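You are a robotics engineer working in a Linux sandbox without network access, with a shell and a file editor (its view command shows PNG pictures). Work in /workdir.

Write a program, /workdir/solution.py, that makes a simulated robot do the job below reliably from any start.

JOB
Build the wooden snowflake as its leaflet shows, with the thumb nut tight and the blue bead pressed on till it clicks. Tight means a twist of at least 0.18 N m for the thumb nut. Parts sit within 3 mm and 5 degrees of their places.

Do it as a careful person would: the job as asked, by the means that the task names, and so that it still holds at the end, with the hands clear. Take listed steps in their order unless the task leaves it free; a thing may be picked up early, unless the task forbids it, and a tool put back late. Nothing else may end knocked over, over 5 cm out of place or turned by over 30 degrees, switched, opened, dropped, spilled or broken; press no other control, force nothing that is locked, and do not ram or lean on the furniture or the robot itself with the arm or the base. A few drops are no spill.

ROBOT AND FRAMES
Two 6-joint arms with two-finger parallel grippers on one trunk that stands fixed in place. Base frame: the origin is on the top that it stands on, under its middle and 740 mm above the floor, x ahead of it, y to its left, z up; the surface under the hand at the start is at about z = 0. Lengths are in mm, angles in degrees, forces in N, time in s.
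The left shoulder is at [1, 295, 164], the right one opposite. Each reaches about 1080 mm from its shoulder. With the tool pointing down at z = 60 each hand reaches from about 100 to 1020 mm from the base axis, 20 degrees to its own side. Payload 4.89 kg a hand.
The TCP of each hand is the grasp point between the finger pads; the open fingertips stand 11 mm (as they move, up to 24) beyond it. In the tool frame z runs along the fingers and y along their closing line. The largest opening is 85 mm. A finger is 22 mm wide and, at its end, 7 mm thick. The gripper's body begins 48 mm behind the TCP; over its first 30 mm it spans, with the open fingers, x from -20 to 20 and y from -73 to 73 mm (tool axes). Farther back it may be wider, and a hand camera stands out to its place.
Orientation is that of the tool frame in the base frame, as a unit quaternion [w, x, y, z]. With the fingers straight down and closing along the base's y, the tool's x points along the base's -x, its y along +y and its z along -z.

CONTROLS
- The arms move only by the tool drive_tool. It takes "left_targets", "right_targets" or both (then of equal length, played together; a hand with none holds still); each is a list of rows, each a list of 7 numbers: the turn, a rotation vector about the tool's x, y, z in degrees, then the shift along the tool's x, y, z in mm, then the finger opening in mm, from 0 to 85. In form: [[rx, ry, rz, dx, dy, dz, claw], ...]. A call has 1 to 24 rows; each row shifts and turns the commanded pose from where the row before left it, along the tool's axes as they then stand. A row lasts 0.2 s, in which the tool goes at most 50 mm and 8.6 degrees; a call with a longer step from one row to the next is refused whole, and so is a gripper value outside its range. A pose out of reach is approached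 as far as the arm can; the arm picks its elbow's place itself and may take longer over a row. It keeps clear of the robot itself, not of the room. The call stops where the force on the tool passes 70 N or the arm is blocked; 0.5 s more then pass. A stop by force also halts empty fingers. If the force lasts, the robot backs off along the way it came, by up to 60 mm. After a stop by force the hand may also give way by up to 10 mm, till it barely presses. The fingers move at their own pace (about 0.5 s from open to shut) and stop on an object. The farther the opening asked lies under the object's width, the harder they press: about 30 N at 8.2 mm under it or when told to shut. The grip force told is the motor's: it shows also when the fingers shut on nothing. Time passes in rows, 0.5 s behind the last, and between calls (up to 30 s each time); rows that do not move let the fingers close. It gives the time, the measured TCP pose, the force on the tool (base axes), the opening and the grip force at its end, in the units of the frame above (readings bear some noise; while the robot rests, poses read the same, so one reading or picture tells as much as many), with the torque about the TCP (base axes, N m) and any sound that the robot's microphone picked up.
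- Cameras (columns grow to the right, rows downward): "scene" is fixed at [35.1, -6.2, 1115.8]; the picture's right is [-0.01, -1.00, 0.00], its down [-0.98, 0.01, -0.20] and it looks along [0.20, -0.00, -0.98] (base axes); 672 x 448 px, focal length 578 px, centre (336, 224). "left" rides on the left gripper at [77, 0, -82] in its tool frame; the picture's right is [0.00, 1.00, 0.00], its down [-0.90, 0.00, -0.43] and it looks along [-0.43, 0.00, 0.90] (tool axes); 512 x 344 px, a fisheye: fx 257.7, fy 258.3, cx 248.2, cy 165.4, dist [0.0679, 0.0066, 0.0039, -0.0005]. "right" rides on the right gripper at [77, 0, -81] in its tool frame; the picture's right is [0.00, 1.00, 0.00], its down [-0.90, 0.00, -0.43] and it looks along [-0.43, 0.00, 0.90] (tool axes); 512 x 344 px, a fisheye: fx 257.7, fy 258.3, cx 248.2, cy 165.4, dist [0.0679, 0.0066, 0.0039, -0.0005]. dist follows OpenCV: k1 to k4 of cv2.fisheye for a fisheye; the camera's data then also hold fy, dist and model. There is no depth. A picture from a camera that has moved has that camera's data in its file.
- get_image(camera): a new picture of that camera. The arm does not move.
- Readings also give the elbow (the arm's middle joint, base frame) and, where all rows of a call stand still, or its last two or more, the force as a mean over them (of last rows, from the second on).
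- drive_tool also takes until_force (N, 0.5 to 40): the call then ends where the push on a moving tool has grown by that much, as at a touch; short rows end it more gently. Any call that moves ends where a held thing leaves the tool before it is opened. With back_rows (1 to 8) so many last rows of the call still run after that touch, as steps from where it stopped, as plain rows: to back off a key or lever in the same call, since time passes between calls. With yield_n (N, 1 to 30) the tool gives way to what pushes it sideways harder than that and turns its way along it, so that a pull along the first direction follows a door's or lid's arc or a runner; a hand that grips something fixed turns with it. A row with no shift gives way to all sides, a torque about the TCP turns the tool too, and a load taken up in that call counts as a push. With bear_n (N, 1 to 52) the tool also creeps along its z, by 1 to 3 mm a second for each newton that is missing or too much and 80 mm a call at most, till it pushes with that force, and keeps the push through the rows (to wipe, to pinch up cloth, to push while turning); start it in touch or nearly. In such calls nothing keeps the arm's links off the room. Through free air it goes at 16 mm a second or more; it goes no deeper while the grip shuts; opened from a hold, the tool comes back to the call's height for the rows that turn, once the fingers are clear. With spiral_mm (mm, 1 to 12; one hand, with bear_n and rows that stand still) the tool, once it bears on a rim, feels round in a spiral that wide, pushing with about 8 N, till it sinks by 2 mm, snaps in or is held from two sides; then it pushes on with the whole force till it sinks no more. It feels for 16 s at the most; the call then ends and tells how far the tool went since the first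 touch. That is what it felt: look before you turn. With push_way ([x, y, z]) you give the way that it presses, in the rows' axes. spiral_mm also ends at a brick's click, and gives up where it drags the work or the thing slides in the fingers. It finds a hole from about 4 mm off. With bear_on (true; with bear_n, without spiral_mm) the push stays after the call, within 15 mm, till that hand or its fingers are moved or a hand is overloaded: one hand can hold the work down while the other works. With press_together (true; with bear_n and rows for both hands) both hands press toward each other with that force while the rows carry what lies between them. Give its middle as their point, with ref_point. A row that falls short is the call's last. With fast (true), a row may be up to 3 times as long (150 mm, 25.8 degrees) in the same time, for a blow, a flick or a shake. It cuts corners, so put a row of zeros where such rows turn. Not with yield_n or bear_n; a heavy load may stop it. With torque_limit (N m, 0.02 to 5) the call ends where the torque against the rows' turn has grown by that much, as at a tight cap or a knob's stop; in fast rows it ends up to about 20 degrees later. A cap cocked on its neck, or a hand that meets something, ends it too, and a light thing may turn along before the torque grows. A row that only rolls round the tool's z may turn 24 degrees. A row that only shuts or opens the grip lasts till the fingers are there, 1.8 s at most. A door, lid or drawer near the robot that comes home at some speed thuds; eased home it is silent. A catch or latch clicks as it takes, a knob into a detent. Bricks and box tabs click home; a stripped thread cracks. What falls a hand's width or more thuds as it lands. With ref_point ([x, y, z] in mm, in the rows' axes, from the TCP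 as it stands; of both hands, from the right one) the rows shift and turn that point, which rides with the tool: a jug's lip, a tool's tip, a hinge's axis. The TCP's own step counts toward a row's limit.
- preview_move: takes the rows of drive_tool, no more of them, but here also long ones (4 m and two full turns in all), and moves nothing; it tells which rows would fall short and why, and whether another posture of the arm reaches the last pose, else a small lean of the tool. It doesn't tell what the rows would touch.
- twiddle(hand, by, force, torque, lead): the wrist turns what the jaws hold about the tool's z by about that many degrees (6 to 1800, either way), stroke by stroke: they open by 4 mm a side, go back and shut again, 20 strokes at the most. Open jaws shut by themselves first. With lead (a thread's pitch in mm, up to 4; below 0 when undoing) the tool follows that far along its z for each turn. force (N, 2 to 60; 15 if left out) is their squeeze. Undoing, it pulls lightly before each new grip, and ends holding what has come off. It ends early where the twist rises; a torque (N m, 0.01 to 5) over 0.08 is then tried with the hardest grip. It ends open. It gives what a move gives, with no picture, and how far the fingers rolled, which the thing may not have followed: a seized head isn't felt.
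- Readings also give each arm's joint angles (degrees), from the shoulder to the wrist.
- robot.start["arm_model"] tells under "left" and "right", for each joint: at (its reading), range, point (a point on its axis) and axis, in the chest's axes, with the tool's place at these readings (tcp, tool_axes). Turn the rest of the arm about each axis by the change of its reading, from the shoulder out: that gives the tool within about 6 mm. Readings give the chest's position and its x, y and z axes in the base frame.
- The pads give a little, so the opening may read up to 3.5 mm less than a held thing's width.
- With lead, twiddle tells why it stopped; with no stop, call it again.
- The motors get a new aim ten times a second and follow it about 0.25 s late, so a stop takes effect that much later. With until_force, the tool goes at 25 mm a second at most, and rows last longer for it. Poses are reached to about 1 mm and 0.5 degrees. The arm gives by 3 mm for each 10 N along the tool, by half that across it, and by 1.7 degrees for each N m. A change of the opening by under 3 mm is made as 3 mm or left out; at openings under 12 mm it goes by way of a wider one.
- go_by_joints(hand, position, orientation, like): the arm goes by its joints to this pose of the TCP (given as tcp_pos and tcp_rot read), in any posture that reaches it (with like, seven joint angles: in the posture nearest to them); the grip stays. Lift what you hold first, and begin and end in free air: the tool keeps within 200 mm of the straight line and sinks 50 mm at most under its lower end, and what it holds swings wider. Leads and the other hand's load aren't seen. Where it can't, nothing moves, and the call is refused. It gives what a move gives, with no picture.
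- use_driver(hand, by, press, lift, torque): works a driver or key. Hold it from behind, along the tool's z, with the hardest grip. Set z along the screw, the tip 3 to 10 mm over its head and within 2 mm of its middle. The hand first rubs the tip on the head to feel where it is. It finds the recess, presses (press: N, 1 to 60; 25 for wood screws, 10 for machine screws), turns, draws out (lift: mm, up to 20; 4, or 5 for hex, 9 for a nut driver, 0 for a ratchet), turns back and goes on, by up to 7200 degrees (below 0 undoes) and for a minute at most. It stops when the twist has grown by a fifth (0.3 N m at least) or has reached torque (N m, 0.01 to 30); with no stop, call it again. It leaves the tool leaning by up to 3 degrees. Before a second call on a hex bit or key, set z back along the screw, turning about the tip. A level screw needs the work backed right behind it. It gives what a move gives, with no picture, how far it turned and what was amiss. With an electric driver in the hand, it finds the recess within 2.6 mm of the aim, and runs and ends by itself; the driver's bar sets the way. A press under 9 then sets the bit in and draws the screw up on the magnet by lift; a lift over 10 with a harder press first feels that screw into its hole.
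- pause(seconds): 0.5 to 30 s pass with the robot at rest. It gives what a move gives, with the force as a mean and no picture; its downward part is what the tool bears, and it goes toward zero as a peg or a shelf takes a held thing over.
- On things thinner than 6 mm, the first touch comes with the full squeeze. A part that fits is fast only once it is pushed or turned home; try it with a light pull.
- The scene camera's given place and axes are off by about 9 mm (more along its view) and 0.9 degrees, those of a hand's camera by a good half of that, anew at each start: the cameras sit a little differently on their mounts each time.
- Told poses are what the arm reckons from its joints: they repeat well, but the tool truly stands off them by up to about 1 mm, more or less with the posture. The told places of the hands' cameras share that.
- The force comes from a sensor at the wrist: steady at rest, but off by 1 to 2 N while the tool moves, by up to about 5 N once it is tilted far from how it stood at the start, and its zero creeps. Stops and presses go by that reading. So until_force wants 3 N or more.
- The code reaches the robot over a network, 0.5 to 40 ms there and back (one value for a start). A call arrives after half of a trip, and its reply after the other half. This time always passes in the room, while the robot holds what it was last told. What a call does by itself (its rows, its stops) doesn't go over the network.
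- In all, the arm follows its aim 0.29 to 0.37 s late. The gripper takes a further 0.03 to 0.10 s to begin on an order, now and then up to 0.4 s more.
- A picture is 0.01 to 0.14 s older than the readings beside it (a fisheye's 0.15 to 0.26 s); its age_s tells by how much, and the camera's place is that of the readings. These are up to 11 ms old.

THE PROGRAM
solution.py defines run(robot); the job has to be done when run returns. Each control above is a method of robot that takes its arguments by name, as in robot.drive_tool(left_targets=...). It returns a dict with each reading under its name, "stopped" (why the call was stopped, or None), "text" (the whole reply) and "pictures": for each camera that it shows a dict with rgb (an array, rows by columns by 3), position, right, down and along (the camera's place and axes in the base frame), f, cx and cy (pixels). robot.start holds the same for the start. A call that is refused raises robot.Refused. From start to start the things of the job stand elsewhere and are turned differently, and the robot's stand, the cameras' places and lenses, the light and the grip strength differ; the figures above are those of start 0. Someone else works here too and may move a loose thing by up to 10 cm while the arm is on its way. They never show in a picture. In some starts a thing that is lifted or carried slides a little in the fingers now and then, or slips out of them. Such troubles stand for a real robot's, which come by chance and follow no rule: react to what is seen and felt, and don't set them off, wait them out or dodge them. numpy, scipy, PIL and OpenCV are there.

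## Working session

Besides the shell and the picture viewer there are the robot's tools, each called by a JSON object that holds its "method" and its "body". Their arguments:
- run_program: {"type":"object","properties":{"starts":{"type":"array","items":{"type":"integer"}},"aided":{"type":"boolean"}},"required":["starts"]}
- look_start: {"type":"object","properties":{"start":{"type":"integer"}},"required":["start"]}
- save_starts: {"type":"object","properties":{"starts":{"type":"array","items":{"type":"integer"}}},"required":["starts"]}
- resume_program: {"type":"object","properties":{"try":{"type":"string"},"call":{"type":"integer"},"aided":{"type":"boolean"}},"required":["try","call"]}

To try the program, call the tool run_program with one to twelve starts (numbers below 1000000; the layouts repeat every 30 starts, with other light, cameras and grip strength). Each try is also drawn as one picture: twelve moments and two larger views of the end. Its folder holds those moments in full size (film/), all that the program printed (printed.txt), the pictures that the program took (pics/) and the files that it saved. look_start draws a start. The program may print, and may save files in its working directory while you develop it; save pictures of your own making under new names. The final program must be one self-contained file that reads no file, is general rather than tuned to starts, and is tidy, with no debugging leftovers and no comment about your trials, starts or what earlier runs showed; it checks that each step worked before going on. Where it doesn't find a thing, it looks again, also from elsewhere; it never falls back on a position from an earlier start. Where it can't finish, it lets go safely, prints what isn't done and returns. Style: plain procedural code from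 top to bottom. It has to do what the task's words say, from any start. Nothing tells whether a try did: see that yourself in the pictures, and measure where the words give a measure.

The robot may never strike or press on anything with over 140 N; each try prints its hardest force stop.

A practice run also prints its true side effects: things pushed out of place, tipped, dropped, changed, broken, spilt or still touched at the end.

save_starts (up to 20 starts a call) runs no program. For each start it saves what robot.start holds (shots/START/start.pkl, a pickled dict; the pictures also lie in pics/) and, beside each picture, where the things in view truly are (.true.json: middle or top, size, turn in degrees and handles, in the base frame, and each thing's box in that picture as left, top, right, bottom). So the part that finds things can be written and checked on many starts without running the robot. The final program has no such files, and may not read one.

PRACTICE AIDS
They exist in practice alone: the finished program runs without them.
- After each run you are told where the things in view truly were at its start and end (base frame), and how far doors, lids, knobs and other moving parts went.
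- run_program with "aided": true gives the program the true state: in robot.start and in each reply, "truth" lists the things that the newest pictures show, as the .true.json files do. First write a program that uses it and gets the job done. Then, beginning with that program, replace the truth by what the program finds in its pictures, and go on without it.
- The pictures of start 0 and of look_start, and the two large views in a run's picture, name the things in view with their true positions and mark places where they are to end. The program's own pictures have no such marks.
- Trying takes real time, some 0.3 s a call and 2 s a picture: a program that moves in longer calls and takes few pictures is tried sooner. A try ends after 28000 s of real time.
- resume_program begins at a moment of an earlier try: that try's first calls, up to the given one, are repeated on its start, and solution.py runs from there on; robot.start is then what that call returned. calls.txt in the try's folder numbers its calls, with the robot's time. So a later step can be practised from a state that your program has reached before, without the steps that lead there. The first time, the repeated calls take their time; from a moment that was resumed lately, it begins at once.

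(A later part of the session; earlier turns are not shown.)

```bash
cd /workdir && cat src/p3.py src/p4.py
```

```text
# ---------------------------------------------------------------- the room

HANDS = ("left", "right")
CELL = 10.0
MAP_X, MAP_Y = np.arange(-60, 1000, CELL), np.arange(-1300, 1100, CELL)
MAP = grid(MAP_X, MAP_Y, 0)
LEAFLET_DEPTH, LEAFLET_HEIGHT, LEAFLET_LEAN = 230, 280, 30
MAST = np.array([[0, 0, z, 55] for z in range(0, 171, 34)]
                + [[-0.216 * (z - 170), 0, z, 45] for z in range(200, 900, 40)], float)

state = {}


class Setback(Exception):
    """A step went wrong and may be tried again."""


def other(hand):
    return "right" if hand == "left" else "left"


def update_room():
    """Places the walls where the mat was seen to end, and a leaning leaflet wherever it ends early."""
    mat = ndimage.binary_opening(state["mat"], np.ones((6, 2)))
    depth = np.where(mat, MAP_X[:, None], MAP_X[0]).max(0)
    back = ndimage.median_filter(depth, 5).max()
    labels, _ = ndimage.label(~ndimage.binary_opening(depth > back - 80, np.ones(3)))
    leaflets = []
    for columns, in ndimage.find_objects(labels):
        fronts = depth[columns][depth[columns] > back - LEAFLET_DEPTH]
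        if columns.stop - columns.start > 13:
            front = min(np.percentile(fronts, 40), back - 180) if len(fronts) > 8 else back - LEAFLET_DEPTH
            leaflets.append((front + CELL / 2, MAP_Y[columns][0] - CELL / 2, MAP_Y[columns][-1] + CELL / 2))
    state["room"] = {"back": back + CELL / 2, "right": MAP_Y[mat.any(0)][0] - CELL / 2, "leaflets": leaflets}


def room_gap(balls):
    """How far each ball (x, y, z, radius) keeps from the walls and the leaflets."""
    x, y, z, radius = np.moveaxis(balls, -1, 0)
    room, slope = state["room"], heading(-LEAFLET_LEAN)
    free = np.minimum(room["back"] - x, y - room["right"])
    for front, low, high in room["leaflets"]:
        ahead = np.maximum((front - x) * slope[0] - z * slope[1], z - LEAFLET_HEIGHT)
        beside = np.maximum(low - y, y - high)
        outside = np.hypot(np.maximum(ahead, 0), np.maximum(beside, 0))
        free = np.minimum(free, outside + np.minimum(np.maximum(ahead, beside), 0))
    return free - radius


# ---------------------------------------------------------------- the arms of the robot

SIDE = {"left": -1.0, "right": 1.0}
JOINT_LOW, JOINT_HIGH = np.array([-165, -90, 12, -60, 15, -171]), np.array([165, 108, 160, 268, 165, 171])
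NOTHING = np.zeros((0, 4))


def shoulder(hand):
    return np.array([60, -420 * SIDE[hand], 164.0])


def tool_down(yaw, lean=0.0, way=0.0):
    """Tool axes with the camera on the side opposite yaw, and the wrist leaning towards way."""
    yaw, lean, way = np.broadcast_arrays(yaw, lean, way)
    return turn(lean[..., None] * heading(way + 90.0)) @ turn(yaw[..., None] * UP) * [-1, 1, -1]


def wrist_frame(hand, position, along):
    """The wrist's middle, the arm's heading and its plane's normal, and the last but one joint's axis."""
    wrist = position - 242 * along
    out = wrist - shoulder(hand)
    offset = np.arcsin(np.minimum(134 / np.hypot(out[..., 0], out[..., 1]), 1))
    forward = heading(bearing(out) - SIDE[hand] * np.degrees(offset))
    normal = SIDE[hand] * np.cross(UP, forward)
    return wrist, forward, normal, unit(-SIDE[hand] * np.cross(normal, along))


def wrist_roll(hand, position, axes):
    zero = -wrist_frame(hand, position, axes[..., 2])[3]
    sine = (np.cross(zero, axes[..., 0]) * axes[..., 2]).sum(-1)
    return SIDE[hand] * np.degrees(np.arctan2(sine, (zero * axes[..., 0]).sum(-1)))


def string(start, end, count, radius):
    """Balls strung from start to end."""
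    start, end = np.broadcast_arrays(start, end)
    middles = start[..., None, :] + np.linspace(0, 1, count)[:, None] * (end - start)[..., None, :]
    return np.concatenate([middles, 0 * middles[..., :1] + radius], -1)


def pedestal(hand):
    return np.vstack([string(shoulder(hand) - 164 * UP, shoulder(hand) - 100 * UP, 3, 75),
                      string(shoulder(hand) - 60 * UP, shoulder(hand) + 20 * UP, 3, 60)])


def on_tool(position, axes, balls):
    middles = position[..., None, :] + balls[:, :3] @ np.swapaxes(axes, -1, -2)
    return np.concatenate([middles, 0 * middles[..., :1] + balls[:, 3:]], -1)


def arm_shape(hand, position, axes, width):
    """The arm at these poses as balls (upper arm, forearm, wrist, fingers) and its margin to the joints' ends."""
    along = axes[..., 2]
    wrist, forward, normal, axis = wrist_frame(hand, position, along)
    base, bend = shoulder(hand), wrist - 100 * axis
    out, up = ((bend - base) * forward).sum(-1), bend[..., 2] - base[2]
    elbow = np.arccos(np.clip((out ** 2 + up ** 2 - 425 ** 2 - 392 ** 2) / (2 * 425 * 392), -1, 1))
    lift = np.arctan2(out, up) - np.arctan2(392 * np.sin(elbow), 425 + 392 * np.cos(elbow))
    pitch = (np.arctan2((axis * forward).sum(-1), axis[..., 2]) + np.pi / 2) % (2 * np.pi)
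    joints = np.stack([SIDE[hand] * bearing(forward), np.degrees(lift), np.degrees(elbow),
                       np.degrees(lift + elbow + np.pi - pitch), np.degrees(np.arccos((normal * along).sum(-1))),
                       wrist_roll(hand, position, axes)], -1)
    margin = np.minimum(joints - JOINT_LOW, JOINT_HIGH - joints).min(-1)
    margin = np.minimum(4 * margin, np.linalg.norm((wrist - base)[..., :2], axis=-1) - 170)

    top = base + 425 * (np.sin(lift)[..., None] * forward + np.cos(lift)[..., None] * UP)
    upper = np.concatenate([string(base + 70 * normal, base + 150 * normal, 2, 62),
                            string(base + 138 * normal, top + 138 * normal, 8, 53)[..., 1:, :]], -2)
    fore = np.concatenate([string(top + 30 * normal, top + 147 * normal, 3, 56),
                           string(top + 7 * normal, bend - 127 * normal, 9, 41)[..., 1:-1, :]], -2)
    gripper = np.array([(0, 0, -215, 42), (0, 0, -175, 42), (0, 0, -135, 42), (0, 0, -95, 42), (78, 0, -92, 27),
                        (45, 0, -105, 22), (0, -48, -58, 24), (0, 0, -58, 24), (0, 48, -58, 24)], float)
    distal = np.concatenate([string(bend - 140 * normal, bend, 4, 42), string(bend + 50 * axis, wrist, 2, 42),
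                             on_tool(position, axes, gripper)], -2)
    fingers = np.array([(0, side * (width / 2 + y), fingertip(width) - z, radius) for side in (-1, 1)
                        for y, z, radius in ((1, 8, 11), (5, 28, 13), (14, 50, 17))])
    return upper, fore, distal, on_tool(position, axes, fingers), margin


def clearance(hand, position, axes, width=85.0, neighbour=None, load=NOTHING):
    """What room is left at these poses; below zero the arm does not reach or comes too near something.

    neighbour is the other hand's pose, its parking pose if left out; load is balls in the tool's frame.
    """
    upper, fore, distal, fingers, margin = arm_shape(hand, position, axes, width)
    fingers = np.concatenate([fingers, on_tool(position, axes, load)], -2)
    links = np.concatenate([upper, fore, distal], -2)
    whole = np.concatenate([links, fingers], -2)
    beside = arm_shape(other(hand), *(neighbour or state["parking"][other(hand)]), 85.0)[:4]
    return np.minimum.reduce([
        margin, gap(distal, upper) - 38, gap(fingers, upper) - 25,
        gap(distal, pedestal(hand)) - 42, gap(fingers, pedestal(hand)) - 15,
        gap(whole, np.vstack([*beside, pedestal(other(hand))])) - 25, gap(whole, MAST) - 20,
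        room_gap(links).min(-1) - 14, room_gap(fingers).min(-1) - 3, (links[..., 2] - links[..., 3]).min(-1) - 22])


def choose_parking():
    """For each hand a high pose that leaves the middle of the table to the other."""
    for hand in HANDS:
        angle, radius = (a.ravel() for a in np.meshgrid(np.arange(-60, 61, 10.0), np.arange(340, 501, 40.0)))
        positions = point(shoulder(hand), 420) + radius[:, None] * heading(-SIDE[hand] * angle)
        axes = tool_down(-SIDE[hand] * angle)
        upper, fore, distal, _, margin = arm_shape(hand, positions, axes, 85.0)
        free = np.minimum(margin, room_gap(np.concatenate([upper, fore, distal], -2)).min(-1) - 20)
        best = np.argmax(5 * np.minimum(free, 15) - np.abs(angle - 30) - np.abs(radius - 420) / 10)
        state["parking"][hand] = positions[best], axes[best]


# ---------------------------------------------------------------- moving

CARRY = 30.0    # how far above the table a part is carried


def reading(hand, name):
    return np.array(state["reply"][f"{hand}_{name}"], float)


def measured(hand):
    return reading(hand, "tcp_pos"), Rotation.from_quat(np.roll(reading(hand, "tcp_rot"), -1)).as_matrix()


def opening(hand):
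    return min(float(reading(hand, "gripper_width")), 85.0)


def pause(seconds=0.5):
    state["reply"] = state["robot"].pause(seconds=seconds)


def drive(hand, poses, width=None, **options):
    """Takes the hand through these poses, a row for each, and tells whether it got to the last."""
    if width is not None:
        state["width"][hand] = float(np.clip(width, 0, 85))
    rows, last = [], state["aim"][hand]
    for pose in poses:
        rows.append([*turn_between(last[1], pose[1]), *((pose[0] - last[0]) @ last[1]), state["width"][hand]])
        last = pose
    for first in range(0, len(rows), 24):
        targets = {f"{hand}_targets": np.array(rows[first:first + 24]).tolist()}
        reply = state["reply"] = state["robot"].drive_tool(**targets, **options)
        if reply["stopped"] or "out of reach" in reply["text"]:
            state["aim"][hand] = measured(hand)
            return False
    state["aim"][hand] = last
    return True


def glide(hand, pose, width=None, step=40.0, **options):
    """A straight move."""
    position, axes = state["aim"][hand]
    offset, rotation = pose[0] - position, turn_between(axes, pose[1])
    count = int(max(np.linalg.norm(offset) / step, np.linalg.norm(rotation) / 8)) + 1
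    shares = np.arange(1, count + 1) / count
    return drive(hand, [(position + s * offset, axes @ turn(s * rotation)) for s in shares], width, **options)


def shift(hand, offset, width=None, **options):
    position, axes = state["aim"][hand]
    return glide(hand, (position + offset, axes), width, **options)


def set_fingers(hand, width):
    return shift(hand, 0 * UP, width)


def lower_to(hand, height, force):
    """Goes straight down to this height; tells whether it got there without being resisted."""
    return shift(hand, (height - measured(hand)[0][2]) * UP, step=3.0, until_force=force)


def settle(hand, pose, width=None, tolerance=0.8):
    """A straight move, trimmed by the hand's readings."""
    arrived = glide(hand, pose, width)
    for _ in range(3):
        if not arrived:
            raise Setback("the hand was stopped short")
        position, axes = measured(hand)
        offset, rotation = pose[0] - position, turn_between(axes, pose[1])
        if np.abs(offset).max() < tolerance and np.abs(rotation).max() < 0.6:
            return
        arrived = glide(hand, (state["aim"][hand][0] + offset, state["aim"][hand][1] @ turn(rotation)))


def as_config(hand, pose):
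    """A pose as position, lean and wrist roll, scaled alike; straight lines in these never wind the wrist up."""
    position, axes = pose
    swing = np.cross(axes[:, 2], UP)
    swing *= np.degrees(np.arccos(np.clip(-axes[2, 2], -1, 1))) / (np.linalg.norm(swing) + 1e-12)
    yaw = bearing(-turn(-swing) @ axes[:, 0])
    roll = wrist_roll(hand, position, axes)
    roll += wrap(SIDE[hand] * (bearing(wrist_frame(hand, position, -UP)[1]) - yaw) - roll)
    return np.array([*position, *(4 * turn(-yaw * UP) @ swing)[:2], 2 * roll])


def as_poses(hand, configs):
    positions = configs[..., :3]
    yaw = bearing(wrist_frame(hand, positions, -UP)[1]) - SIDE[hand] * configs[..., 5] / 2
    return positions, turn(yaw[..., None] * UP) @ turn(point(configs[..., 3:5]) / 4) * [-1, 1, -1]


def load_balls(hand):
    """What the hand holds, as balls in the tool's frame."""
    held = state["held"]
    if not held or held["hand"] != hand:
        return NOTHING
    flat = discs(held["kind"], (0, 0, 0))
    if len(flat) == 1 and flat[0, 2] > 20:
        flat = np.c_[circle(flat[0, 2] - 12, 10), np.full(10, 14)]
    return np.c_[(point(flat, 6) - held["position"]) @ held["axes"], flat[:, 2]]


def travel_room(hand, configs, width):
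    """The clearance on a way through the air, which also keeps above the parts and away from the stud."""
    positions, axes = as_poses(hand, configs)
    load = load_balls(hand)
    fingers = arm_shape(hand, positions, axes, width)[3]
    low = np.concatenate([fingers, on_tool(positions, axes, load)], -2)
    studs = np.array([[*hub["pose"][:2], 42, 12] for hub in things("hub")]).reshape(-1, 4)
    return np.minimum.reduce([clearance(hand, positions, axes, width, state["aim"][other(hand)], load),
                              low[..., 2].min(-1) - CARRY - 1, gap(low, studs)])


def plan(hand, goal, width):
    """The corners of a free way to the goal. It may begin and end in a tight spot, but not linger there."""
    ends = np.array([as_config(hand, state["aim"][hand]), as_config(hand, goal)])
    tight = np.minimum(travel_room(hand, ends, width), 0) - 2

    def free(a, b):
        line = np.linspace(a, b, int(np.linalg.norm(b - a) / 14) + 2)
        least = tight + 0.15 * np.linalg.norm(line[:, None] - ends, axis=-1)
        return np.all(travel_room(hand, line, width) >= np.minimum(least.min(1), -2))

    if free(*ends):
        return ends
    rng = state["random"]
    for spread in (90, 220):
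        vias = ends[0] + np.clip(rng.uniform(-0.2, 1.2, (260, 1)), 0, 1) * (ends[1] - ends[0])
        scale = spread * rng.uniform(0.2, 1.5, (260, 1))
        vias += scale * rng.normal(size=vias.shape) * [1, 1, 0, 0.2, 0.2, 0.4]
        vias[:, 2] += rng.exponential(scale[:, 0]) * (rng.random(260) < 0.6)
        nodes = np.vstack([ends, vias[travel_room(hand, vias, width) > 3][:130]])
        cost = np.linalg.norm(nodes[:, None] - nodes, axis=-1) + 20
        cost += np.abs(nodes[:, None, 2] - nodes[:, 2]) * (4 if state["held"] else 0)
        checked = set()
        while len(checked) < 900:
            before = dijkstra(cost, indices=1, return_predecessors=True)[1]
            way = [0]
            while way[-1] > 1 or len(way) == 1:
                way.append(before[way[-1]])
            if way[-1] < 0:
                break
            for a, b in zip(way, way[1:]):
                if (a, b) not in checked:
                    checked |= {(a, b), (b, a)}
                    if not free(nodes[a], nodes[b]):
                        cost[a, b] = cost[b, a] = 0
                        break
            else:
                return nodes[way]
    raise Setback(f"no free way for the {hand} hand")


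def follow(hand, goal, width):
    widest = opening(hand) if width is None else max(opening(hand), width)
    corners, poses = plan(hand, goal, widest), []
    for a, b in zip(corners, corners[1:]):
        axes = as_poses(hand, np.linspace(a, b, 61))[1]
        turning = 60 * np.linalg.norm(turn_between(axes[:-1], axes[1:]), axis=1).max()
        count = int(max(np.linalg.norm((b - a)[:3]) / 45, turning / 8)) + 1
        poses += zip(*as_poses(hand, np.linspace(a, b, count + 1)[1:]))
    if not drive(hand, poses, width):
        raise Setback(f"the {hand} hand was stopped on its way")
    position, axes = measured(hand)
    if np.abs(position - goal[0]).max() > 1.2 or np.abs(turn_between(axes, goal[1])).max() > 0.7:
        state["aim"][hand] = position, axes


def park(hand):
    if np.linalg.norm(state["aim"][hand][0] - state["parking"][hand][0]) > 15:
        follow(hand, state["parking"][hand], None)


def travel(hand, goal, width=None):
    """Takes the hand through the air to the goal, with the other hand parked."""
    park(other(hand))
    follow(hand, goal, width)


def effort(hand, positions, axes):
    """A rough cost of getting the hand to these poses."""
    position, now = state["aim"][hand]
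    rolling = np.abs(wrist_roll(hand, positions, axes) - wrist_roll(hand, position, now))
    swapping = np.linalg.norm(state["aim"][other(hand)][0] - state["parking"][other(hand)][0]) > 15
    return np.maximum(np.linalg.norm(positions - position, axis=-1) / 4, 1.2 * rolling) + 200 * swapping


# ---------------------------------------------------------------- keeping track of the parts

def things(*kinds):
    return [thing for thing in state["things"] if thing["kind"] in kinds]


def hub_pose():
    return things("hub")[0]["pose"]


def pocket_kind(pocket):
    return "short" if pocket % 2 else "long"


def pocket_pose(hub, pocket, out=0.0):
    """Where the arm of this pocket lies, or would lie if drawn out by so much."""
    yaw = hub[..., 2] + 22.5 * pocket
    return point(hub) + (SEAT[pocket_kind(pocket)] + out) * heading(yaw) + yaw[..., None] * UP


def footprint(thing):
    arms = state["filled"] if thing["kind"] == "hub" else ()
    return np.vstack([discs(thing["kind"], thing["pose"])]
                     + [discs(pocket_kind(k), pocket_pose(thing["pose"], k)) for k in arms])


def footprints(but=None):
    return np.vstack([np.zeros((0, 3))] + [footprint(thing) for thing in state["things"] if thing is not but])


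def forget(thing, reach=150):
    """Strikes a part from the list; its surroundings are then worth a look."""
    state["things"] = [t for t in state["things"] if t is not thing]
    state["wanted"][apart(MAP, thing["pose"]) < reach] = 6.0


def look(hand):
    pause()
    picture = state["robot"].get_image(camera=hand)["pictures"][hand]
    view = make_view(picture, measured(hand), opening(hand), state["mount"][hand], state["colour"][hand])
    return {**view, "hand": hand}


def observe(view):
    """Brings the map and the list of loose parts up to date; returns the parts seen."""
    pixels, distance = project(view, MAP), np.linalg.norm(MAP - view["position"], axis=-1)
    clear = sample(view, "clear", pixels) > 0.99
    mat = clear & (sample(view, "mat", pixels) > 0.9)
    state["mat"] |= mat & (distance < 800)
    update_room()

    for thing in state["things"]:
        along = point(discs(thing["kind"], thing["pose"]), FACE[thing["kind"]])
        spots = project(view, along[:, None] + point(circle(4, 4)))
        bare = sample(view, "mat", spots) * sample(view, "clear", spots)
        if bare.mean() > 0.7 and np.linalg.norm(along[0] - view["position"]) < 1.3 * thing["distance"] + 150:
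            forget(thing)

    built = things("hub") if state["filled"] else []
    kinds = [kind for kind in COUNT if state["loose"][kind]]
    seen = detect(view, kinds, np.vstack([np.zeros((0, 3))] + [footprint(hub) for hub in built]))
    for new in seen:
        rivals = [t for t in state["things"] if gap(footprint(t), footprint(new)) < -3
                  or (t["kind"] == new["kind"] and apart(t["pose"], new["pose"]) < 25)]
        if not any(t["kind"] == new["kind"] and t["distance"] < 0.7 * new["distance"]
                   and apart(t["pose"], new["pose"]) < 5 for t in rivals):
            state["things"] = [t for t in state["things"] if not any(t is r for r in rivals)] + [new]

    close = clear & (distance < min(2 * view["position"][2], 520))
    state["wanted"][close] *= 0.35
    state["wanted"][close & ndimage.binary_erosion(mat)] = 0
    return seen


def viewing_pose(hand, target, axes, distance, aside=0.0):
    """The pose with these axes from which the camera has the target well in view."""
    sight = unit(np.array([-0.32, aside, 1.0]))
    return target - axes @ state["camera"][hand][0] - np.asarray(distance)[..., None] * (axes @ sight), axes


def next_viewpoint():
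    """The hand and pose that show the most of what is still worth a look."""
    cells, wanted = MAP[::2, ::2].reshape(-1, 3), state["wanted"][::2, ::2].ravel().copy()
    spots = np.c_[cells[:, :2], np.zeros(len(cells))]
    fixed = np.vstack([MAST[:1], pedestal("left")[:1], pedestal("right")[:1]])[:, [0, 1, 3]]
    wanted *= gap(spots[:, None], np.vstack([footprints(), fixed])) > 8
    wanted *= np.where(room_gap(np.c_[cells, np.zeros(len(cells))]) > 0, 1, 0.15)
    wanted *= (cells[:, 0] < state["room"]["back"] + 20) & (cells[:, 1] > state["room"]["right"] - 20)
    known = np.vstack([footprints(), [[300, 0, 0]]])
    wanted *= 0.01 + np.exp(-(gap(spots[:, None], known) / 220) ** 2)
    cells, wanted = cells[wanted > 0], wanted[wanted > 0]
    if not len(cells):
        state["wanted"][:] = 1
        return next_viewpoint()

    rng, options = state["random"], []
    for hand in HANDS:
        targets = cells[rng.choice(len(cells), 400, p=wanted / wanted.sum())]
        axes = tool_down(rng.uniform(0, 360, 400), rng.uniform(0, 30, 400), rng.uniform(0, 360, 400))
        positions, _ = viewing_pose(hand, targets, axes, rng.uniform(280, 400, 400))
        good = np.flatnonzero((clearance(hand, positions, axes) > 15) & (positions[:, 2] > 150))[:120]
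        for i, cost in zip(good, effort(hand, positions[good], axes[good])):
            place = positions[i] + axes[i] @ state["camera"][hand][0]
            local = (cells - place) @ axes[i] @ state["camera"][hand][1]
            shown = (np.abs(local[:, 0]) < 1.05 * local[:, 2]) & (np.abs(local[:, 1] / local[:, 2] + 0.2) < 0.36)
            shown &= np.linalg.norm(local, axis=1) < min(1.8 * place[2], 480)
            options.append((wanted[shown].sum() / (350 + cost), hand, (positions[i], axes[i])))
    if not options:
        raise Setback("no place to look from")
    return max(options, key=lambda option: option[0])[1:]


def search(*kinds):
    """Looks around till every loose part of these kinds is on the list."""
    for _ in range(16):
        missing = [kind for kind in kinds if len(things(kind)) < state["loose"][kind]]
        if not missing:
            return
        hand, pose = next_viewpoint()
        travel(hand, pose, 85)
        state["views"] = state["views"][-11:] + [look(hand)]
        observe(state["views"][-1])
    state["wanted"] += 0.5
    raise Setback("not found: " + ", ".join(missing))


def view_of(hand, target, distance, roll=None, aside=0.0):
    """A picture of the target from as upright a pose as can be had, near this roll of the wrist if given."""
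    yaw, lean, way = (a.ravel() for a in np.meshgrid(np.arange(0, 360, 15.0), (0, 15, 30), np.arange(0, 360, 45.0)))
    positions, axes = viewing_pose(hand, target, tool_down(yaw, lean, way), distance, aside)
    cost = effort(hand, positions, axes) if roll is None else 3 * np.abs(wrist_roll(hand, positions, axes) - roll)
    cost = np.where(clearance(hand, positions, axes) > 8, cost + 10 * lean, np.inf)
    best = np.argmin(cost)
    if np.isinf(cost[best]):
        raise Setback(f"the {hand} hand cannot look there")
    travel(hand, (positions[best], axes[best]), 85)
    return look(hand)


def calibrate(hand):
    """Finds how the hand's camera truly sits, from views of the hub from all sides."""
    search("hub")
    rolls = np.linspace(-140, 140, 5) * (-1 if wrist_roll(hand, *state["aim"][hand]) > 0 else 1)
    points, normals = CONTOUR["hub"]
    sightings = []
    for roll, distance, aside in zip(rolls, (240, 170, 240, 170, 190), (0.3, -0.3, -0.3, 0.3, 0)):
        view = view_of(hand, point(hub_pose(), 12), distance, roll, aside)
        hubs = detect(view, ["hub"], np.zeros((0, 3)))
        if hubs:
            things("hub")[0]["pose"] = hubs[0]["pose"]
            state["views"].append(view)
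            full = fit_outline(view, "hub", hubs[0]["pose"], slack=8, reaches=(6, 5, 3, 2, 1.5))[0]
            sightings.append((view, *find_edges(view, "light", points, normals, full, 1.5), full[2]))
    if len(sightings) < 4:
        forget(things("hub")[0])
        raise Setback("the hub was not where it had been")

    def misfit(q):
        errors = [q[:6] / [8, 8, 8, 1, 1, 1], q[10:] / 0.02]
        for (view, edges, across, _, usable, yaw), stray in zip(sightings, q[10:].reshape(-1, 3)):
            aim(view, q[:6])
            hub = posed(points, [q[6], q[7], yaw + wrap(q[8] - yaw, 45), FACE["hub"], 0, 0]) + stray
            errors.append((((edges - project(view, hub)) * across).sum(1) - q[9])[usable])
        return np.concatenate(errors)

    first = np.r_[state["mount"][hand], hub_pose(), 0.25, np.zeros(3 * len(sightings))]
    result = least_squares(misfit, least_squares(misfit, first).x, loss="soft_l1", f_scale=0.3)
    if np.percentile(np.abs(result.fun), 85) > 0.6:
        raise Setback("the views of the hub do not agree")
    state["mount"][hand] = result.x[:6]
    things("hub")[0]["pose"] = result.x[6:9]


def survey():
    """Reads the pictures so far anew, with the cameras calibrated."""
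    state["mat"][:], state["wanted"][:], state["things"] = False, 1, []
    for view in state["first views"] + state["views"]:
        aim(view, state["mount"][view["hand"]])
        observe(view)
    choose_parking()
```

```bash
cd /workdir && cat src/p5.py src/p6.py src/p8.py dev/dbg.py
```

```text
# ---------------------------------------------------------------- choosing grips and places

# Where a part may be taken: along its axis, how wide it is there, how high the fingertips stay,
# and the turns of the tool against the part. The first of each kind, unturned, is the one to fit it with.
GRIPS = {
    "hub": [(0, 6, 28, range(0, 360, 20))],
    "long": [(-5.8, 35.5, 1.5, (0, 180)), (46, 24.5, 1.5, (0, 180)), (-44, 10, 1.5, (0, 180))],
    "short": [(27.5, 19.5, 2.0, (0, 180)), (0, 15.6, 1.5, (0, 180)), (-28, 9, 1.5, (0, 180)),
              (0, 74.7, 1.5, (90, 270))],
    "cover": [(0, 34, 6.0, range(0, 360, 20))],
    "nut": [(0, 27.5, 2.5, range(0, 360, 20))],
    "bead": [(0, 18, 1.5, range(0, 360, 20))],
}
SQUEEZE = 9.0
HOVER = 30.0    # how far outside its pocket an arm is held to be measured


def grip_choices(kind, upright):
    """Grips as tool poses in the part's own frame, with the opening to come in with and a cost."""
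    choices = []
    for number, (along, width, floor, turns) in enumerate(GRIPS[kind]):
        sideways = (0, -14, 14) if width < 20 and not SYMMETRY[kind] == 45 else (0,)
        for twist, lean, tilt, play in itertools.product(turns, (0, -15, 15, -30, 30, -42, 42), sideways, (14, 7)):
            fitting = lean == tilt == 0 and (SYMMETRY[kind] != 360 or number == twist == 0)
            if (upright and not fitting) or width + play > 85 or (kind == "bead" and tilt):
                continue
            axes = tool_down(twist) @ turn([0, lean, 0]) @ turn([tilt, 0, 0])
            drop = np.abs(axes[2]) @ [11, (width + play) / 2 + 7 * bool(tilt), 0]
            tips = np.array([along, 0, floor + drop])
            choices.append({"position": tips - fingertip(width) * axes[:, 2], "axes": axes, "width": width,
                            "open": width + play, "fitting": fitting,
                            "cost": abs(lean) * 4 + abs(tilt) * 25 + 40 * number + 60 * (play < 10)})
    return choices


def grip_pose(grip, pose):
    """The hand's pose for a grip on a part at this pose, or at many."""
    pose = np.asarray(pose, float)
    spin = turn(pose[..., 2:3] * UP)
    return point(pose) + spin @ grip["position"], spin @ grip["axes"]


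def finger_discs(position, axes, width):
    """Where the fingers come down, as far up as they can meet a part."""
    balls = np.array([(x, side * (width / 2 + 4), fingertip(width) - z, 4.5)
                      for side in (-1, 1) for x in (-7.5, 0, 7.5) for z in (0, 14)])
    return on_tool(position, axes, balls)[..., [0, 1, 3]]


def approach_room(hand, position, axes, width, others):
    """The least room left while the open hand comes down to these poses among the discs of other parts."""
    return np.minimum.reduce([clearance(hand, position, axes, width), clearance(hand, position + 40 * UP, axes, width),
                              gap(finger_discs(position, axes, width), others) - 1.5])


def best_grips(thing, hands, fitting):
    """The grips that can be had on this part, cheapest first: cost, hand, grip."""
    grips = grip_choices(thing["kind"], fitting)
    stacked = {key: np.array([grip[key] for grip in grips]) for key in ("position", "axes", "open")}
    spin = turn(thing["pose"][2] * UP)
    positions, axes = point(thing["pose"]) + stacked["position"] @ spin.T, spin @ stacked["axes"]
    others, options = footprints(thing), []
    for hand, width in itertools.product(hands, set(stacked["open"])):
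        chosen = np.flatnonzero(stacked["open"] == width)
        room = approach_room(hand, positions[chosen], axes[chosen], width, others)
        costs = effort(hand, positions[chosen], axes[chosen]) + 15 * np.maximum(8 - room, 0)
        options += [(cost + grips[i]["cost"] + state["random"].uniform(0, 60 * state["tries"]), hand, grips[i])
                    for i, free, cost in zip(chosen, room, costs) if free > 0]
    return sorted(options, key=lambda option: option[0])


def served(hand, hubs):
    """For the hub at each of these poses, which pockets the hand can fill."""
    answers = []
    for pocket in range(16):
        grip = grip_choices(pocket_kind(pocket), True)[0]
        seat, hover = (grip_pose(grip, pocket_pose(hubs, pocket, out)) for out in (0, HOVER))
        answers.append(np.minimum(clearance(hand, *seat, grip["open"]),
                                  clearance(hand, hover[0] + CARRY * UP, hover[1], grip["open"])) > 2)
    return np.stack(answers, -1)


def choose_site():
    """Where to build: where the hub lies if there is room and both hands reach, else the handiest such place."""
    hub = things("hub")[0]
    places = grid(np.arange(200, 430, 25.0), np.arange(-250, 251, 25.0), 0).reshape(-1, 3) + hub["pose"][2] * UP
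    places = np.vstack([hub["pose"], places])
    rim = point(places, 0)[:, None] + point(circle(FLAKE_RADIUS, 24), 6)
    rim = np.concatenate([rim, 0 * rim[..., :1]], -1)
    free = np.minimum(room_gap(rim).min(-1), gap(rim, np.vstack([MAST, pedestal("left"), pedestal("right")])))
    left, right = (served(hand, places) for hand in HANDS)
    crowd = sum(gap(np.c_[places[:, :2], np.full(len(places), FLAKE_RADIUS + 10)][:, None], footprint(t)) < 0
                for t in state["things"] if t is not hub)
    cost = (20 * np.maximum(12 - free, 0) + 100 * (~(left | right)).sum(1) + crowd + apart(places, hub["pose"]) / 200
            + np.maximum(14 - left.sum(1), 0) + np.maximum(14 - right.sum(1), 0))
    cost[0] -= 3
    return places[np.argmin(cost)]


def spare_places(thing, hands, site):
    """Free poses for a part, off the building site, where one of these hands can take it to fit it; best first."""
    kind, rng = thing["kind"], state["random"]
    cells = MAP[state["mat"] & (MAP[..., 0] > 60) & (apart(MAP, site) < 560)]
    poses = cells[rng.integers(len(cells), size=4000)] + rng.uniform(0, 360, (4000, 1)) * UP
    flat = discs(kind, poses)
    bare = ndimage.distance_transform_edt(state["mat"]) * CELL
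    bare = ndimage.map_coordinates(bare, [(flat[..., 0] - MAP_X[0]) / CELL, (flat[..., 1] - MAP_Y[0]) / CELL], order=1)
    free = np.minimum((bare - flat[..., 2]).min(-1) + 5, gap(flat, np.vstack([footprints(), [[*site[:2], FLAKE_RADIUS]]])))
    poses, free = poses[free > 20][:700], free[free > 20][:700]
    grip = grip_choices(kind, True)[0]
    room = np.max([clearance(hand, *grip_pose(grip, poses), 85.0) for hand in hands], 0)
    cost = apart(poses, thing["pose"]) + apart(poses, site) / 2 + 6 * np.maximum(45 - np.minimum(free, room), 0)
    cost += np.abs(wrap(poses[:, 2] - thing["pose"][2])) / 2
    return poses[room > 10][np.argsort(cost[room > 10])]


# ---------------------------------------------------------------- taking and putting down

def holding(hand, width):
    return abs(opening(hand) - width + 0.8) < 3.2 and reading(hand, "gripper_force") > 6


def held_pose():
    """The held part's pose and its height above the table, from the hand's readings."""
    held = state["held"]
    position, axes = measured(held["hand"])
    yaw = bearing((axes @ held["axes"].T)[:, 0])
    origin = position - turn(yaw * UP) @ held["position"]
    return np.array([*origin[:2], yaw]), origin[2]


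def note_grip(pose, height):
    """Records how the hand stands to the held part, which is at this pose and height."""
    held, back = state["held"], turn(-pose[2] * UP)
    position, axes = measured(held["hand"])
    held["position"], held["axes"] = back @ (position - point(pose, height)), back @ axes


def carrying_pose(pose, height):
    position, axes = grip_pose(state["held"], pose)
    return position + height * UP, axes


def take(hand, thing, grip):
    """Has a close look at the part, grips it and lifts it."""
    kind, target = thing["kind"], point(thing["pose"], FACE[thing["kind"]])
    position, axes = grip_pose(grip, thing["pose"])
    width = max(grip["open"], 65)
    stances = [viewing_pose(hand, target, axes, 180)[0], position + 60 * UP, position + 110 * UP]
    stances = [p for p in stances if p[2] > position[2] + 35 and clearance(hand, p, axes, width) > 0]
    if stances:
        travel(hand, (stances[0], axes), width)
    seen = observe(look(hand) if stances else view_of(hand, target, 220))
    seen = [t for t in seen if t["kind"] == kind and apart(t["pose"], thing["pose"]) < 12]
    if not seen:
        forget(thing)
        raise Setback(f"the {kind} part is not where it was")
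    pose, period = seen[0]["pose"].copy(), SYMMETRY[kind]
    pose[2] = thing["pose"][2] + (wrap(pose[2] - thing["pose"][2], period) if period else 0)
    thing = min(things(kind), key=lambda t: apart(t["pose"], pose))
    position, axes = grip_pose(grip, pose)
    if approach_room(hand, position, axes, grip["open"], footprints(thing)) < -1:
        raise Setback(f"no room for this grip on the {kind} part")

    above = position + CARRY * UP, axes
    if not stances:
        travel(hand, above, grip["open"])
    settle(hand, above, grip["open"])
    if not lower_to(hand, position[2], 9):
        raise Setback(f"the fingers met something beside the {kind} part")
    if abs(measured(hand)[0][2] - position[2]) > 0.7:
        shift(hand, (position[2] - measured(hand)[0][2]) * UP)
    set_fingers(hand, grip["width"] - SQUEEZE)
    if not holding(hand, grip["width"]):
        set_fingers(hand, grip["open"])
        raise Setback(f"the fingers missed the {kind} part")

    state["things"] = [t for t in state["things"] if t is not thing]
    state["held"] = {**grip, "hand": hand, "kind": kind}
    position, axes = measured(hand)
    closing = unit(point(axes[:, 1]))
    pose += closing * (closing @ (position + fingertip(grip["width"]) * axes[:, 2] - point(pose)))
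    note_grip(pose, 0.0)
    if not shift(hand, CARRY * UP, step=15) or not holding(hand, grip["width"]):
        raise Setback(f"the {kind} part slipped out")


def let_go(width=None):
    """Opens the fingers and draws the hand up."""
    held, state["held"] = state["held"], None
    set_fingers(held["hand"], width or held["open"])
    shift(held["hand"], 42 * UP)


def put_down(pose):
    held = state["held"]
    travel(held["hand"], carrying_pose(pose, CARRY))
    if not holding(held["hand"], held["width"]):
        raise Setback(f"the {held['kind']} part slipped out")
    lower_to(held["hand"], carrying_pose(pose, 0.3)[0][2], 8)
    state["things"].append({"kind": held["kind"], "pose": held_pose()[0], "distance": 400})
    let_go()


def first_fit(hand, grip, poses):
    """The first of these poses at which the hand can put a part down with this grip."""
    room = approach_room(hand, *grip_pose(grip, poses), grip["open"], footprints())
    return poses[np.argmax(room > 5)] if np.any(room > 5) else None


def move_aside(thing, hands, site):
    """Moves a part to a free place where one of these hands can take it well; tells whether there was a way."""
    places = spare_places(thing, hands, site)
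    for _, hand, grip in best_grips(thing, HANDS, False)[:40]:
        if first_fit(hand, grip, places) is not None:
            take(hand, thing, grip)
            put_aside(hands, site)
            return True
    return False


def put_aside(hands, site):
    held = state["held"]
    place = first_fit(held["hand"], held, spare_places({**held, "pose": held_pose()[0]}, hands, site))
    if place is None:
        raise Setback(f"no free place for the {held['kind']} part")
    put_down(place)


def recover():
    """After a setback: sets down what is still held, notes what was lost, and gets the hands into free air."""
    held = state["held"]
    for hand in HANDS:
        rise = 25 + CARRY - measured(hand)[0][2] + (0 if held and held["hand"] == hand else 15)
        if rise > 3:
            shift(hand, rise * UP, step=15)
    if held and holding(held["hand"], held["width"]):
        put_aside(HANDS, state["site"])
    elif held:
        forget({"pose": held_pose()[0]})
        let_go()


def attempt(step, *arguments):
    """Repeats a step till it reports that it is done, recovering from setbacks."""
    state["tries"], troubled = 0, False
    for _ in range(40):
        try:
            if troubled:
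                recover()
            troubled = False
            if step(*arguments) is not False:
                return
        except Setback as setback:
            state["tries"], troubled = state["tries"] + 1, True
            print(f"{step.__name__}: {setback}")
            if state["tries"] >= 12:
                break
    raise Setback(f"{step.__name__} does not succeed")


# ---------------------------------------------------------------- the building site

def clear_site():
    """Does one thing towards having the hub on the site with nothing else around; tells whether that is so now."""
    search("hub")
    hub = things("hub")[0]
    if state["filled"] or apart(hub["pose"], state["site"]) < 12:
        state["site"] = hub["pose"]
    site = state["site"]
    ground = np.array([[*site[:2], FLAKE_RADIUS + 8]])
    if len(state["filled"]) == 16:
        return True
    crowd = [t for t in state["things"] if t is not hub and gap(footprint(t), ground) < 0]
    if crowd:
        if not any(move_aside(thing, HANDS, site) for thing in crowd):
            raise Setback("the site cannot be cleared")
        return False
    if site is hub["pose"]:
        return True
    for _, hand, grip in best_grips(hub, HANDS, True):
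        if clearance(hand, *grip_pose(grip, site), grip["open"]) > 5:
            take(hand, hub, grip)
            put_down(site)
            return False
    raise Setback("the hub cannot be moved")


def track_hub(view, hidden=None):
    """Measures the hub anew by its rim and its empty pockets; hidden is an outline in the picture that covers it."""
    hub = things("hub")[0]
    points = CONTOUR["hub"][0]
    keep = np.ones(len(points), bool)
    for pocket in state["filled"]:
        local = points @ turn(22.5 * pocket * UP)
        keep &= (local[:, 0] < 0) | (np.abs(local[:, 1]) > (7.5 if pocket % 2 else 9.5))
    if hidden is not None:
        pixels = project(view, posed(points, [*hub["pose"], FACE["hub"], 0, 0]))
        keep &= np.array([cv2.pointPolygonTest(hidden, tuple(p), True) < -6 for p in pixels])
    full, visible, fitting = fit_outline(view, "hub", hub["pose"], keep=keep, reaches=(7, 5, 3, 2, 1.5))
    if visible * keep.sum() < 25 or fitting < 0.7:
        state["hub sure"] = False
        raise Setback("the hub is not where it was")
    hub["pose"] = full[:3]


# ---------------------------------------------------------------- the arms of the snowflake

TENON = {"long": -45.0, "short": -28.0}    # the tenon's middle along the arm
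TOUCH = 10.0    # an arm held this high has its tenon on the hub's face


def measure_held(view):
    """Fits the held arm in the picture; returns its full pose, or None if it has shifted badly."""
    held = state["held"]
    pose, height = held_pose()
    keep = CONTOUR[held["kind"]][0][:, 0] < held["position"][0] - 8
    full, visible, fitting = fit_outline(view, held["kind"], pose, height + 12, 1.5, keep, (8, 6, 4, 2.5, 1.5, 1.5))
    good = visible > 0.5 and fitting > 0.7 and abs(full[3] - 12 - height) < 2.5 and np.abs(full[4:]).max() < 3
    return full if good else None


def line_up(hand, pose):
    """Trims the hand's pose till the held arm's tenon stands over its place in this pose."""
    along, across = heading(pose[2]), heading(pose[2] + 90)
    tenon = TENON[state["held"]["kind"]]
    lever = state["held"]["position"][0] - tenon
    for _ in range(6):
        now = held_pose()[0]
        error = point(pose) + tenon * along - point(now) - tenon * heading(now[2])
        twist = wrap(pose[2] - now[2])
        position, axes = state["aim"][hand]
        if abs(error @ along) > 0.9 or abs(error @ across) > 0.65 or abs(twist) > 0.9:
            glide(hand, (position + point(pose) - point(now), turn(twist * UP) @ axes))
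        elif abs(error @ across) > 0.22:
            glide(hand, (position, turn(-np.degrees(error @ across / lever) * UP) @ axes))
        else:
            return


def seat_arm(hand, pocket):
    """Lowers the held arm into the pocket and lets go once the picture shows it lying level."""
    kind = pocket_kind(pocket)
    travel(hand, carrying_pose(pocket_pose(hub_pose(), pocket, HOVER), CARRY))
    view = look(hand)
    full = measure_held(view)
    if full is None:
        raise Setback("the arm has shifted in the fingers")
    note_grip(full[:3], held_pose()[1])
    shape = project(view, posed(point(OUTLINE[kind]), full))
    track_hub(view, shape.astype(np.float32))
    observe(view)
    place = pocket_pose(hub_pose(), pocket, 0.9)
    if gap(discs(kind, place), footprints(things("hub")[0])) < 3:
        raise Setback("something lies in the arm's place")

    glide(hand, carrying_pose(place, TOUCH + 3.5))
    line_up(hand, place)
    lower_to(hand, carrying_pose(place, 0.3)[0][2], 6)
    view = look(hand)
    pose, height = held_pose()
    points = CONTOUR[kind][0]
    keep = (points[:, 0] > 64 - SEAT[kind]) & (points[:, 0] < state["held"]["position"][0] - 8)
    full, visible, fitting = fit_outline(view, kind, pose, height + 12, keep=keep, reaches=(4, 2.5, 1.5))
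    if height > 2.5 or fitting < 0.7 or apart(full, pose) > 1.2:
        raise Setback("the arm did not drop into its pocket")
    state["filled"].add(pocket)
    state["loose"][kind] -= 1
    state["loose"]["hub"] = 0
    let_go(state["held"]["width"] + (12 if kind == "long" else 5))


def fit_arm(kind):
    """Does one thing towards fitting one more arm of this kind; tells whether it is fitted now."""
    if not clear_site():
        return False
    search(kind)
    hub = hub_pose()
    empty = [k for k in range(16) if pocket_kind(k) == kind and k not in state["filled"]]
    reach = {hand: served(hand, hub) for hand in HANDS}
    hands = [hand for hand in HANDS if reach[hand][empty].any()]
    options = []
    for thing in things(kind):
        for (cost, hand, grip), pocket in itertools.product(best_grips(thing, hands, True), empty):
            if reach[hand][pocket]:
                start, end = grip_pose(grip, thing["pose"]), grip_pose(grip, pocket_pose(hub, pocket))
                cost += max(apart(start[0], end[0]) / 4, 1.2 * abs(wrist_roll(hand, *start) - wrist_roll(hand, *end)))
                options.append((cost - 150 * (not reach[other(hand)][pocket]), hand, thing, grip, pocket))
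    if not options:
        if not hands or not any(move_aside(thing, hands, hub) for thing in things(kind)):
            raise Setback(f"no {kind} arm can be reached")
        return False
    _, hand, thing, grip, pocket = min(options, key=lambda option: option[0])
    take(hand, thing, grip)
    seat_arm(hand, pocket)
    return True


# ---------------------------------------------------------------- the job

def begin(robot):
    start = robot.start
    state.update({"robot": robot, "reply": start, "random": np.random.default_rng(0), "held": None, "tries": 0,
                  "things": [], "loose": dict(COUNT), "filled": set(), "views": [], "first views": [],
                  "mat": np.zeros(MAP.shape[:2], bool), "wanted": np.ones(MAP.shape[:2])})
    for name in ("aim", "width", "mount", "colour", "camera", "parking"):
        state[name] = {}
    for hand in HANDS:
        picture, (position, axes) = start["pictures"][hand], measured(hand)
        state["aim"][hand], state["width"][hand] = (position, axes), 85.0
        state["mount"][hand], state["colour"][hand] = np.zeros(6), mat_colour(picture["rgb"])
        view = make_view(picture, (position, axes), opening(hand), np.zeros(6), state["colour"][hand])
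        state["camera"][hand] = (view["position"] - position) @ axes, axes.T @ view["axes"]
        state["first views"].append({**view, "hand": hand})
    survey()


def run(robot):
    begin(robot)
    for hand in HANDS:
        attempt(calibrate, hand)
    survey()
    attempt(search, *COUNT)
    state["site"] = choose_site()
    for kind in ("long", "short"):
        for _ in range(8):
            attempt(fit_arm, kind)


# ======================= development aids
import pickle, time as _time
np.set_printoptions(precision=2, suppress=True, linewidth=200)
_log = open('log.txt', 'w')
def log(*a):
    print(f"[{state['reply']['t']:.0f}]", *a, file=_log, flush=True)
_pics = [0]
def _wrap(name, show):
    f = globals()[name]
    def g(*a, **k):
        r = f(*a, **k); show(r, *a, **k); return r
    g.__name__ = name; globals()[name] = g
_mv = make_view
def make_view(picture, pose, width, mount, colour):
    v = _mv(picture, pose, width, mount, colour); _pics[0] += 1; v['n'] = _pics[0]
    p = {k: x for k, x in picture.items() if k != 'rgb'}
    pickle.dump(dict(p, jpg=cv2.imencode('.png', picture['rgb'][..., ::-1])[1], pose=pose, width=width, mount=mount, colour=colour,
                     things=state['things'], held=state['held'], filled=state['filled']), open(f'v{_pics[0]}.pkl', 'wb'))
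    return v
_wrap('observe', lambda r, v: log('obs', v['n'], v['hand'], v['position'].round(), 'seen', ''.join(t['kind'][0] for t in r), 'list', ''.join(sorted(t['kind'][0] for t in state['things']))))
_wrap('calibrate', lambda r, h: log('calib', h, state['mount'][h], hub_pose()))
_wrap('choose_site', lambda r: log('site', r, hub_pose(), state['room']))
_wrap('take', lambda r, h, t, g: log('took', h, t['kind'], t['pose'], 'cost', g['cost'], 'w', opening(h), reading(h, 'gripper_force'), state['held']['position']))
_wrap('put_down', lambda r, p: log('put', p))
_wrap('plan', lambda r, h, g, w: len(r) > 2 and log('plan', h, len(r), r[:, :3].round().tolist()))
_wrap('track_hub', lambda r, v, *a: log('hub', v['n'], hub_pose()))
_fo = fit_outline
def fit_outline(view, kind, pose, height=None, slack=1e-3, keep=None, reaches=(5, 3, 2, 1.5)):
    r = _fo(view, kind, pose, height, slack, keep, reaches)
    if keep is not None:
        d = (point(r[0]) - point(pose)) @ turn(pose[2] * UP)
        log('  fit', view['n'], kind, 'd', d[:2], round(r[0][2] - pose[2], 2), 'z', round(r[0][3] - (height or 12), 2), r[0][4:], 'vis', round(r[1], 2), 'fit', round(r[2], 2), keep.sum())
    return r
_lu = line_up
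def line_up(hand, pose):
    t = state['reply']['t']; _lu(hand, pose); now = held_pose()[0]; te = TENON[state['held']['kind']]
    log('  lineup', round(state['reply']['t'] - t, 1), ((point(now) + te * heading(now[2]) - point(pose) - te * heading(pose[2])) @ turn(pose[2] * UP))[:2], round(wrap(now[2] - pose[2]), 2))
_wrap('seat_arm', lambda r, h, k: log('SEATED', h, k))
_dr = drive
def drive(hand, poses, width=None, **o):
    r = _dr(hand, poses, width, **o)
    x = [l[:200] for l in state['reply']['text'].split('\n') if not l.startswith(('left_', 'right_', 'chest', 't:'))]
    if x or not r: log('  drive', hand, measured(hand)[0], reading(hand, 'ft_force'), x)
    return r
_print = print
def print(*a, **k):
    if 'file' not in k: log('!!', *a); _print(f"[{state['reply']['t']:.0f}]", *a)
    else: _print(*a, **k)
```

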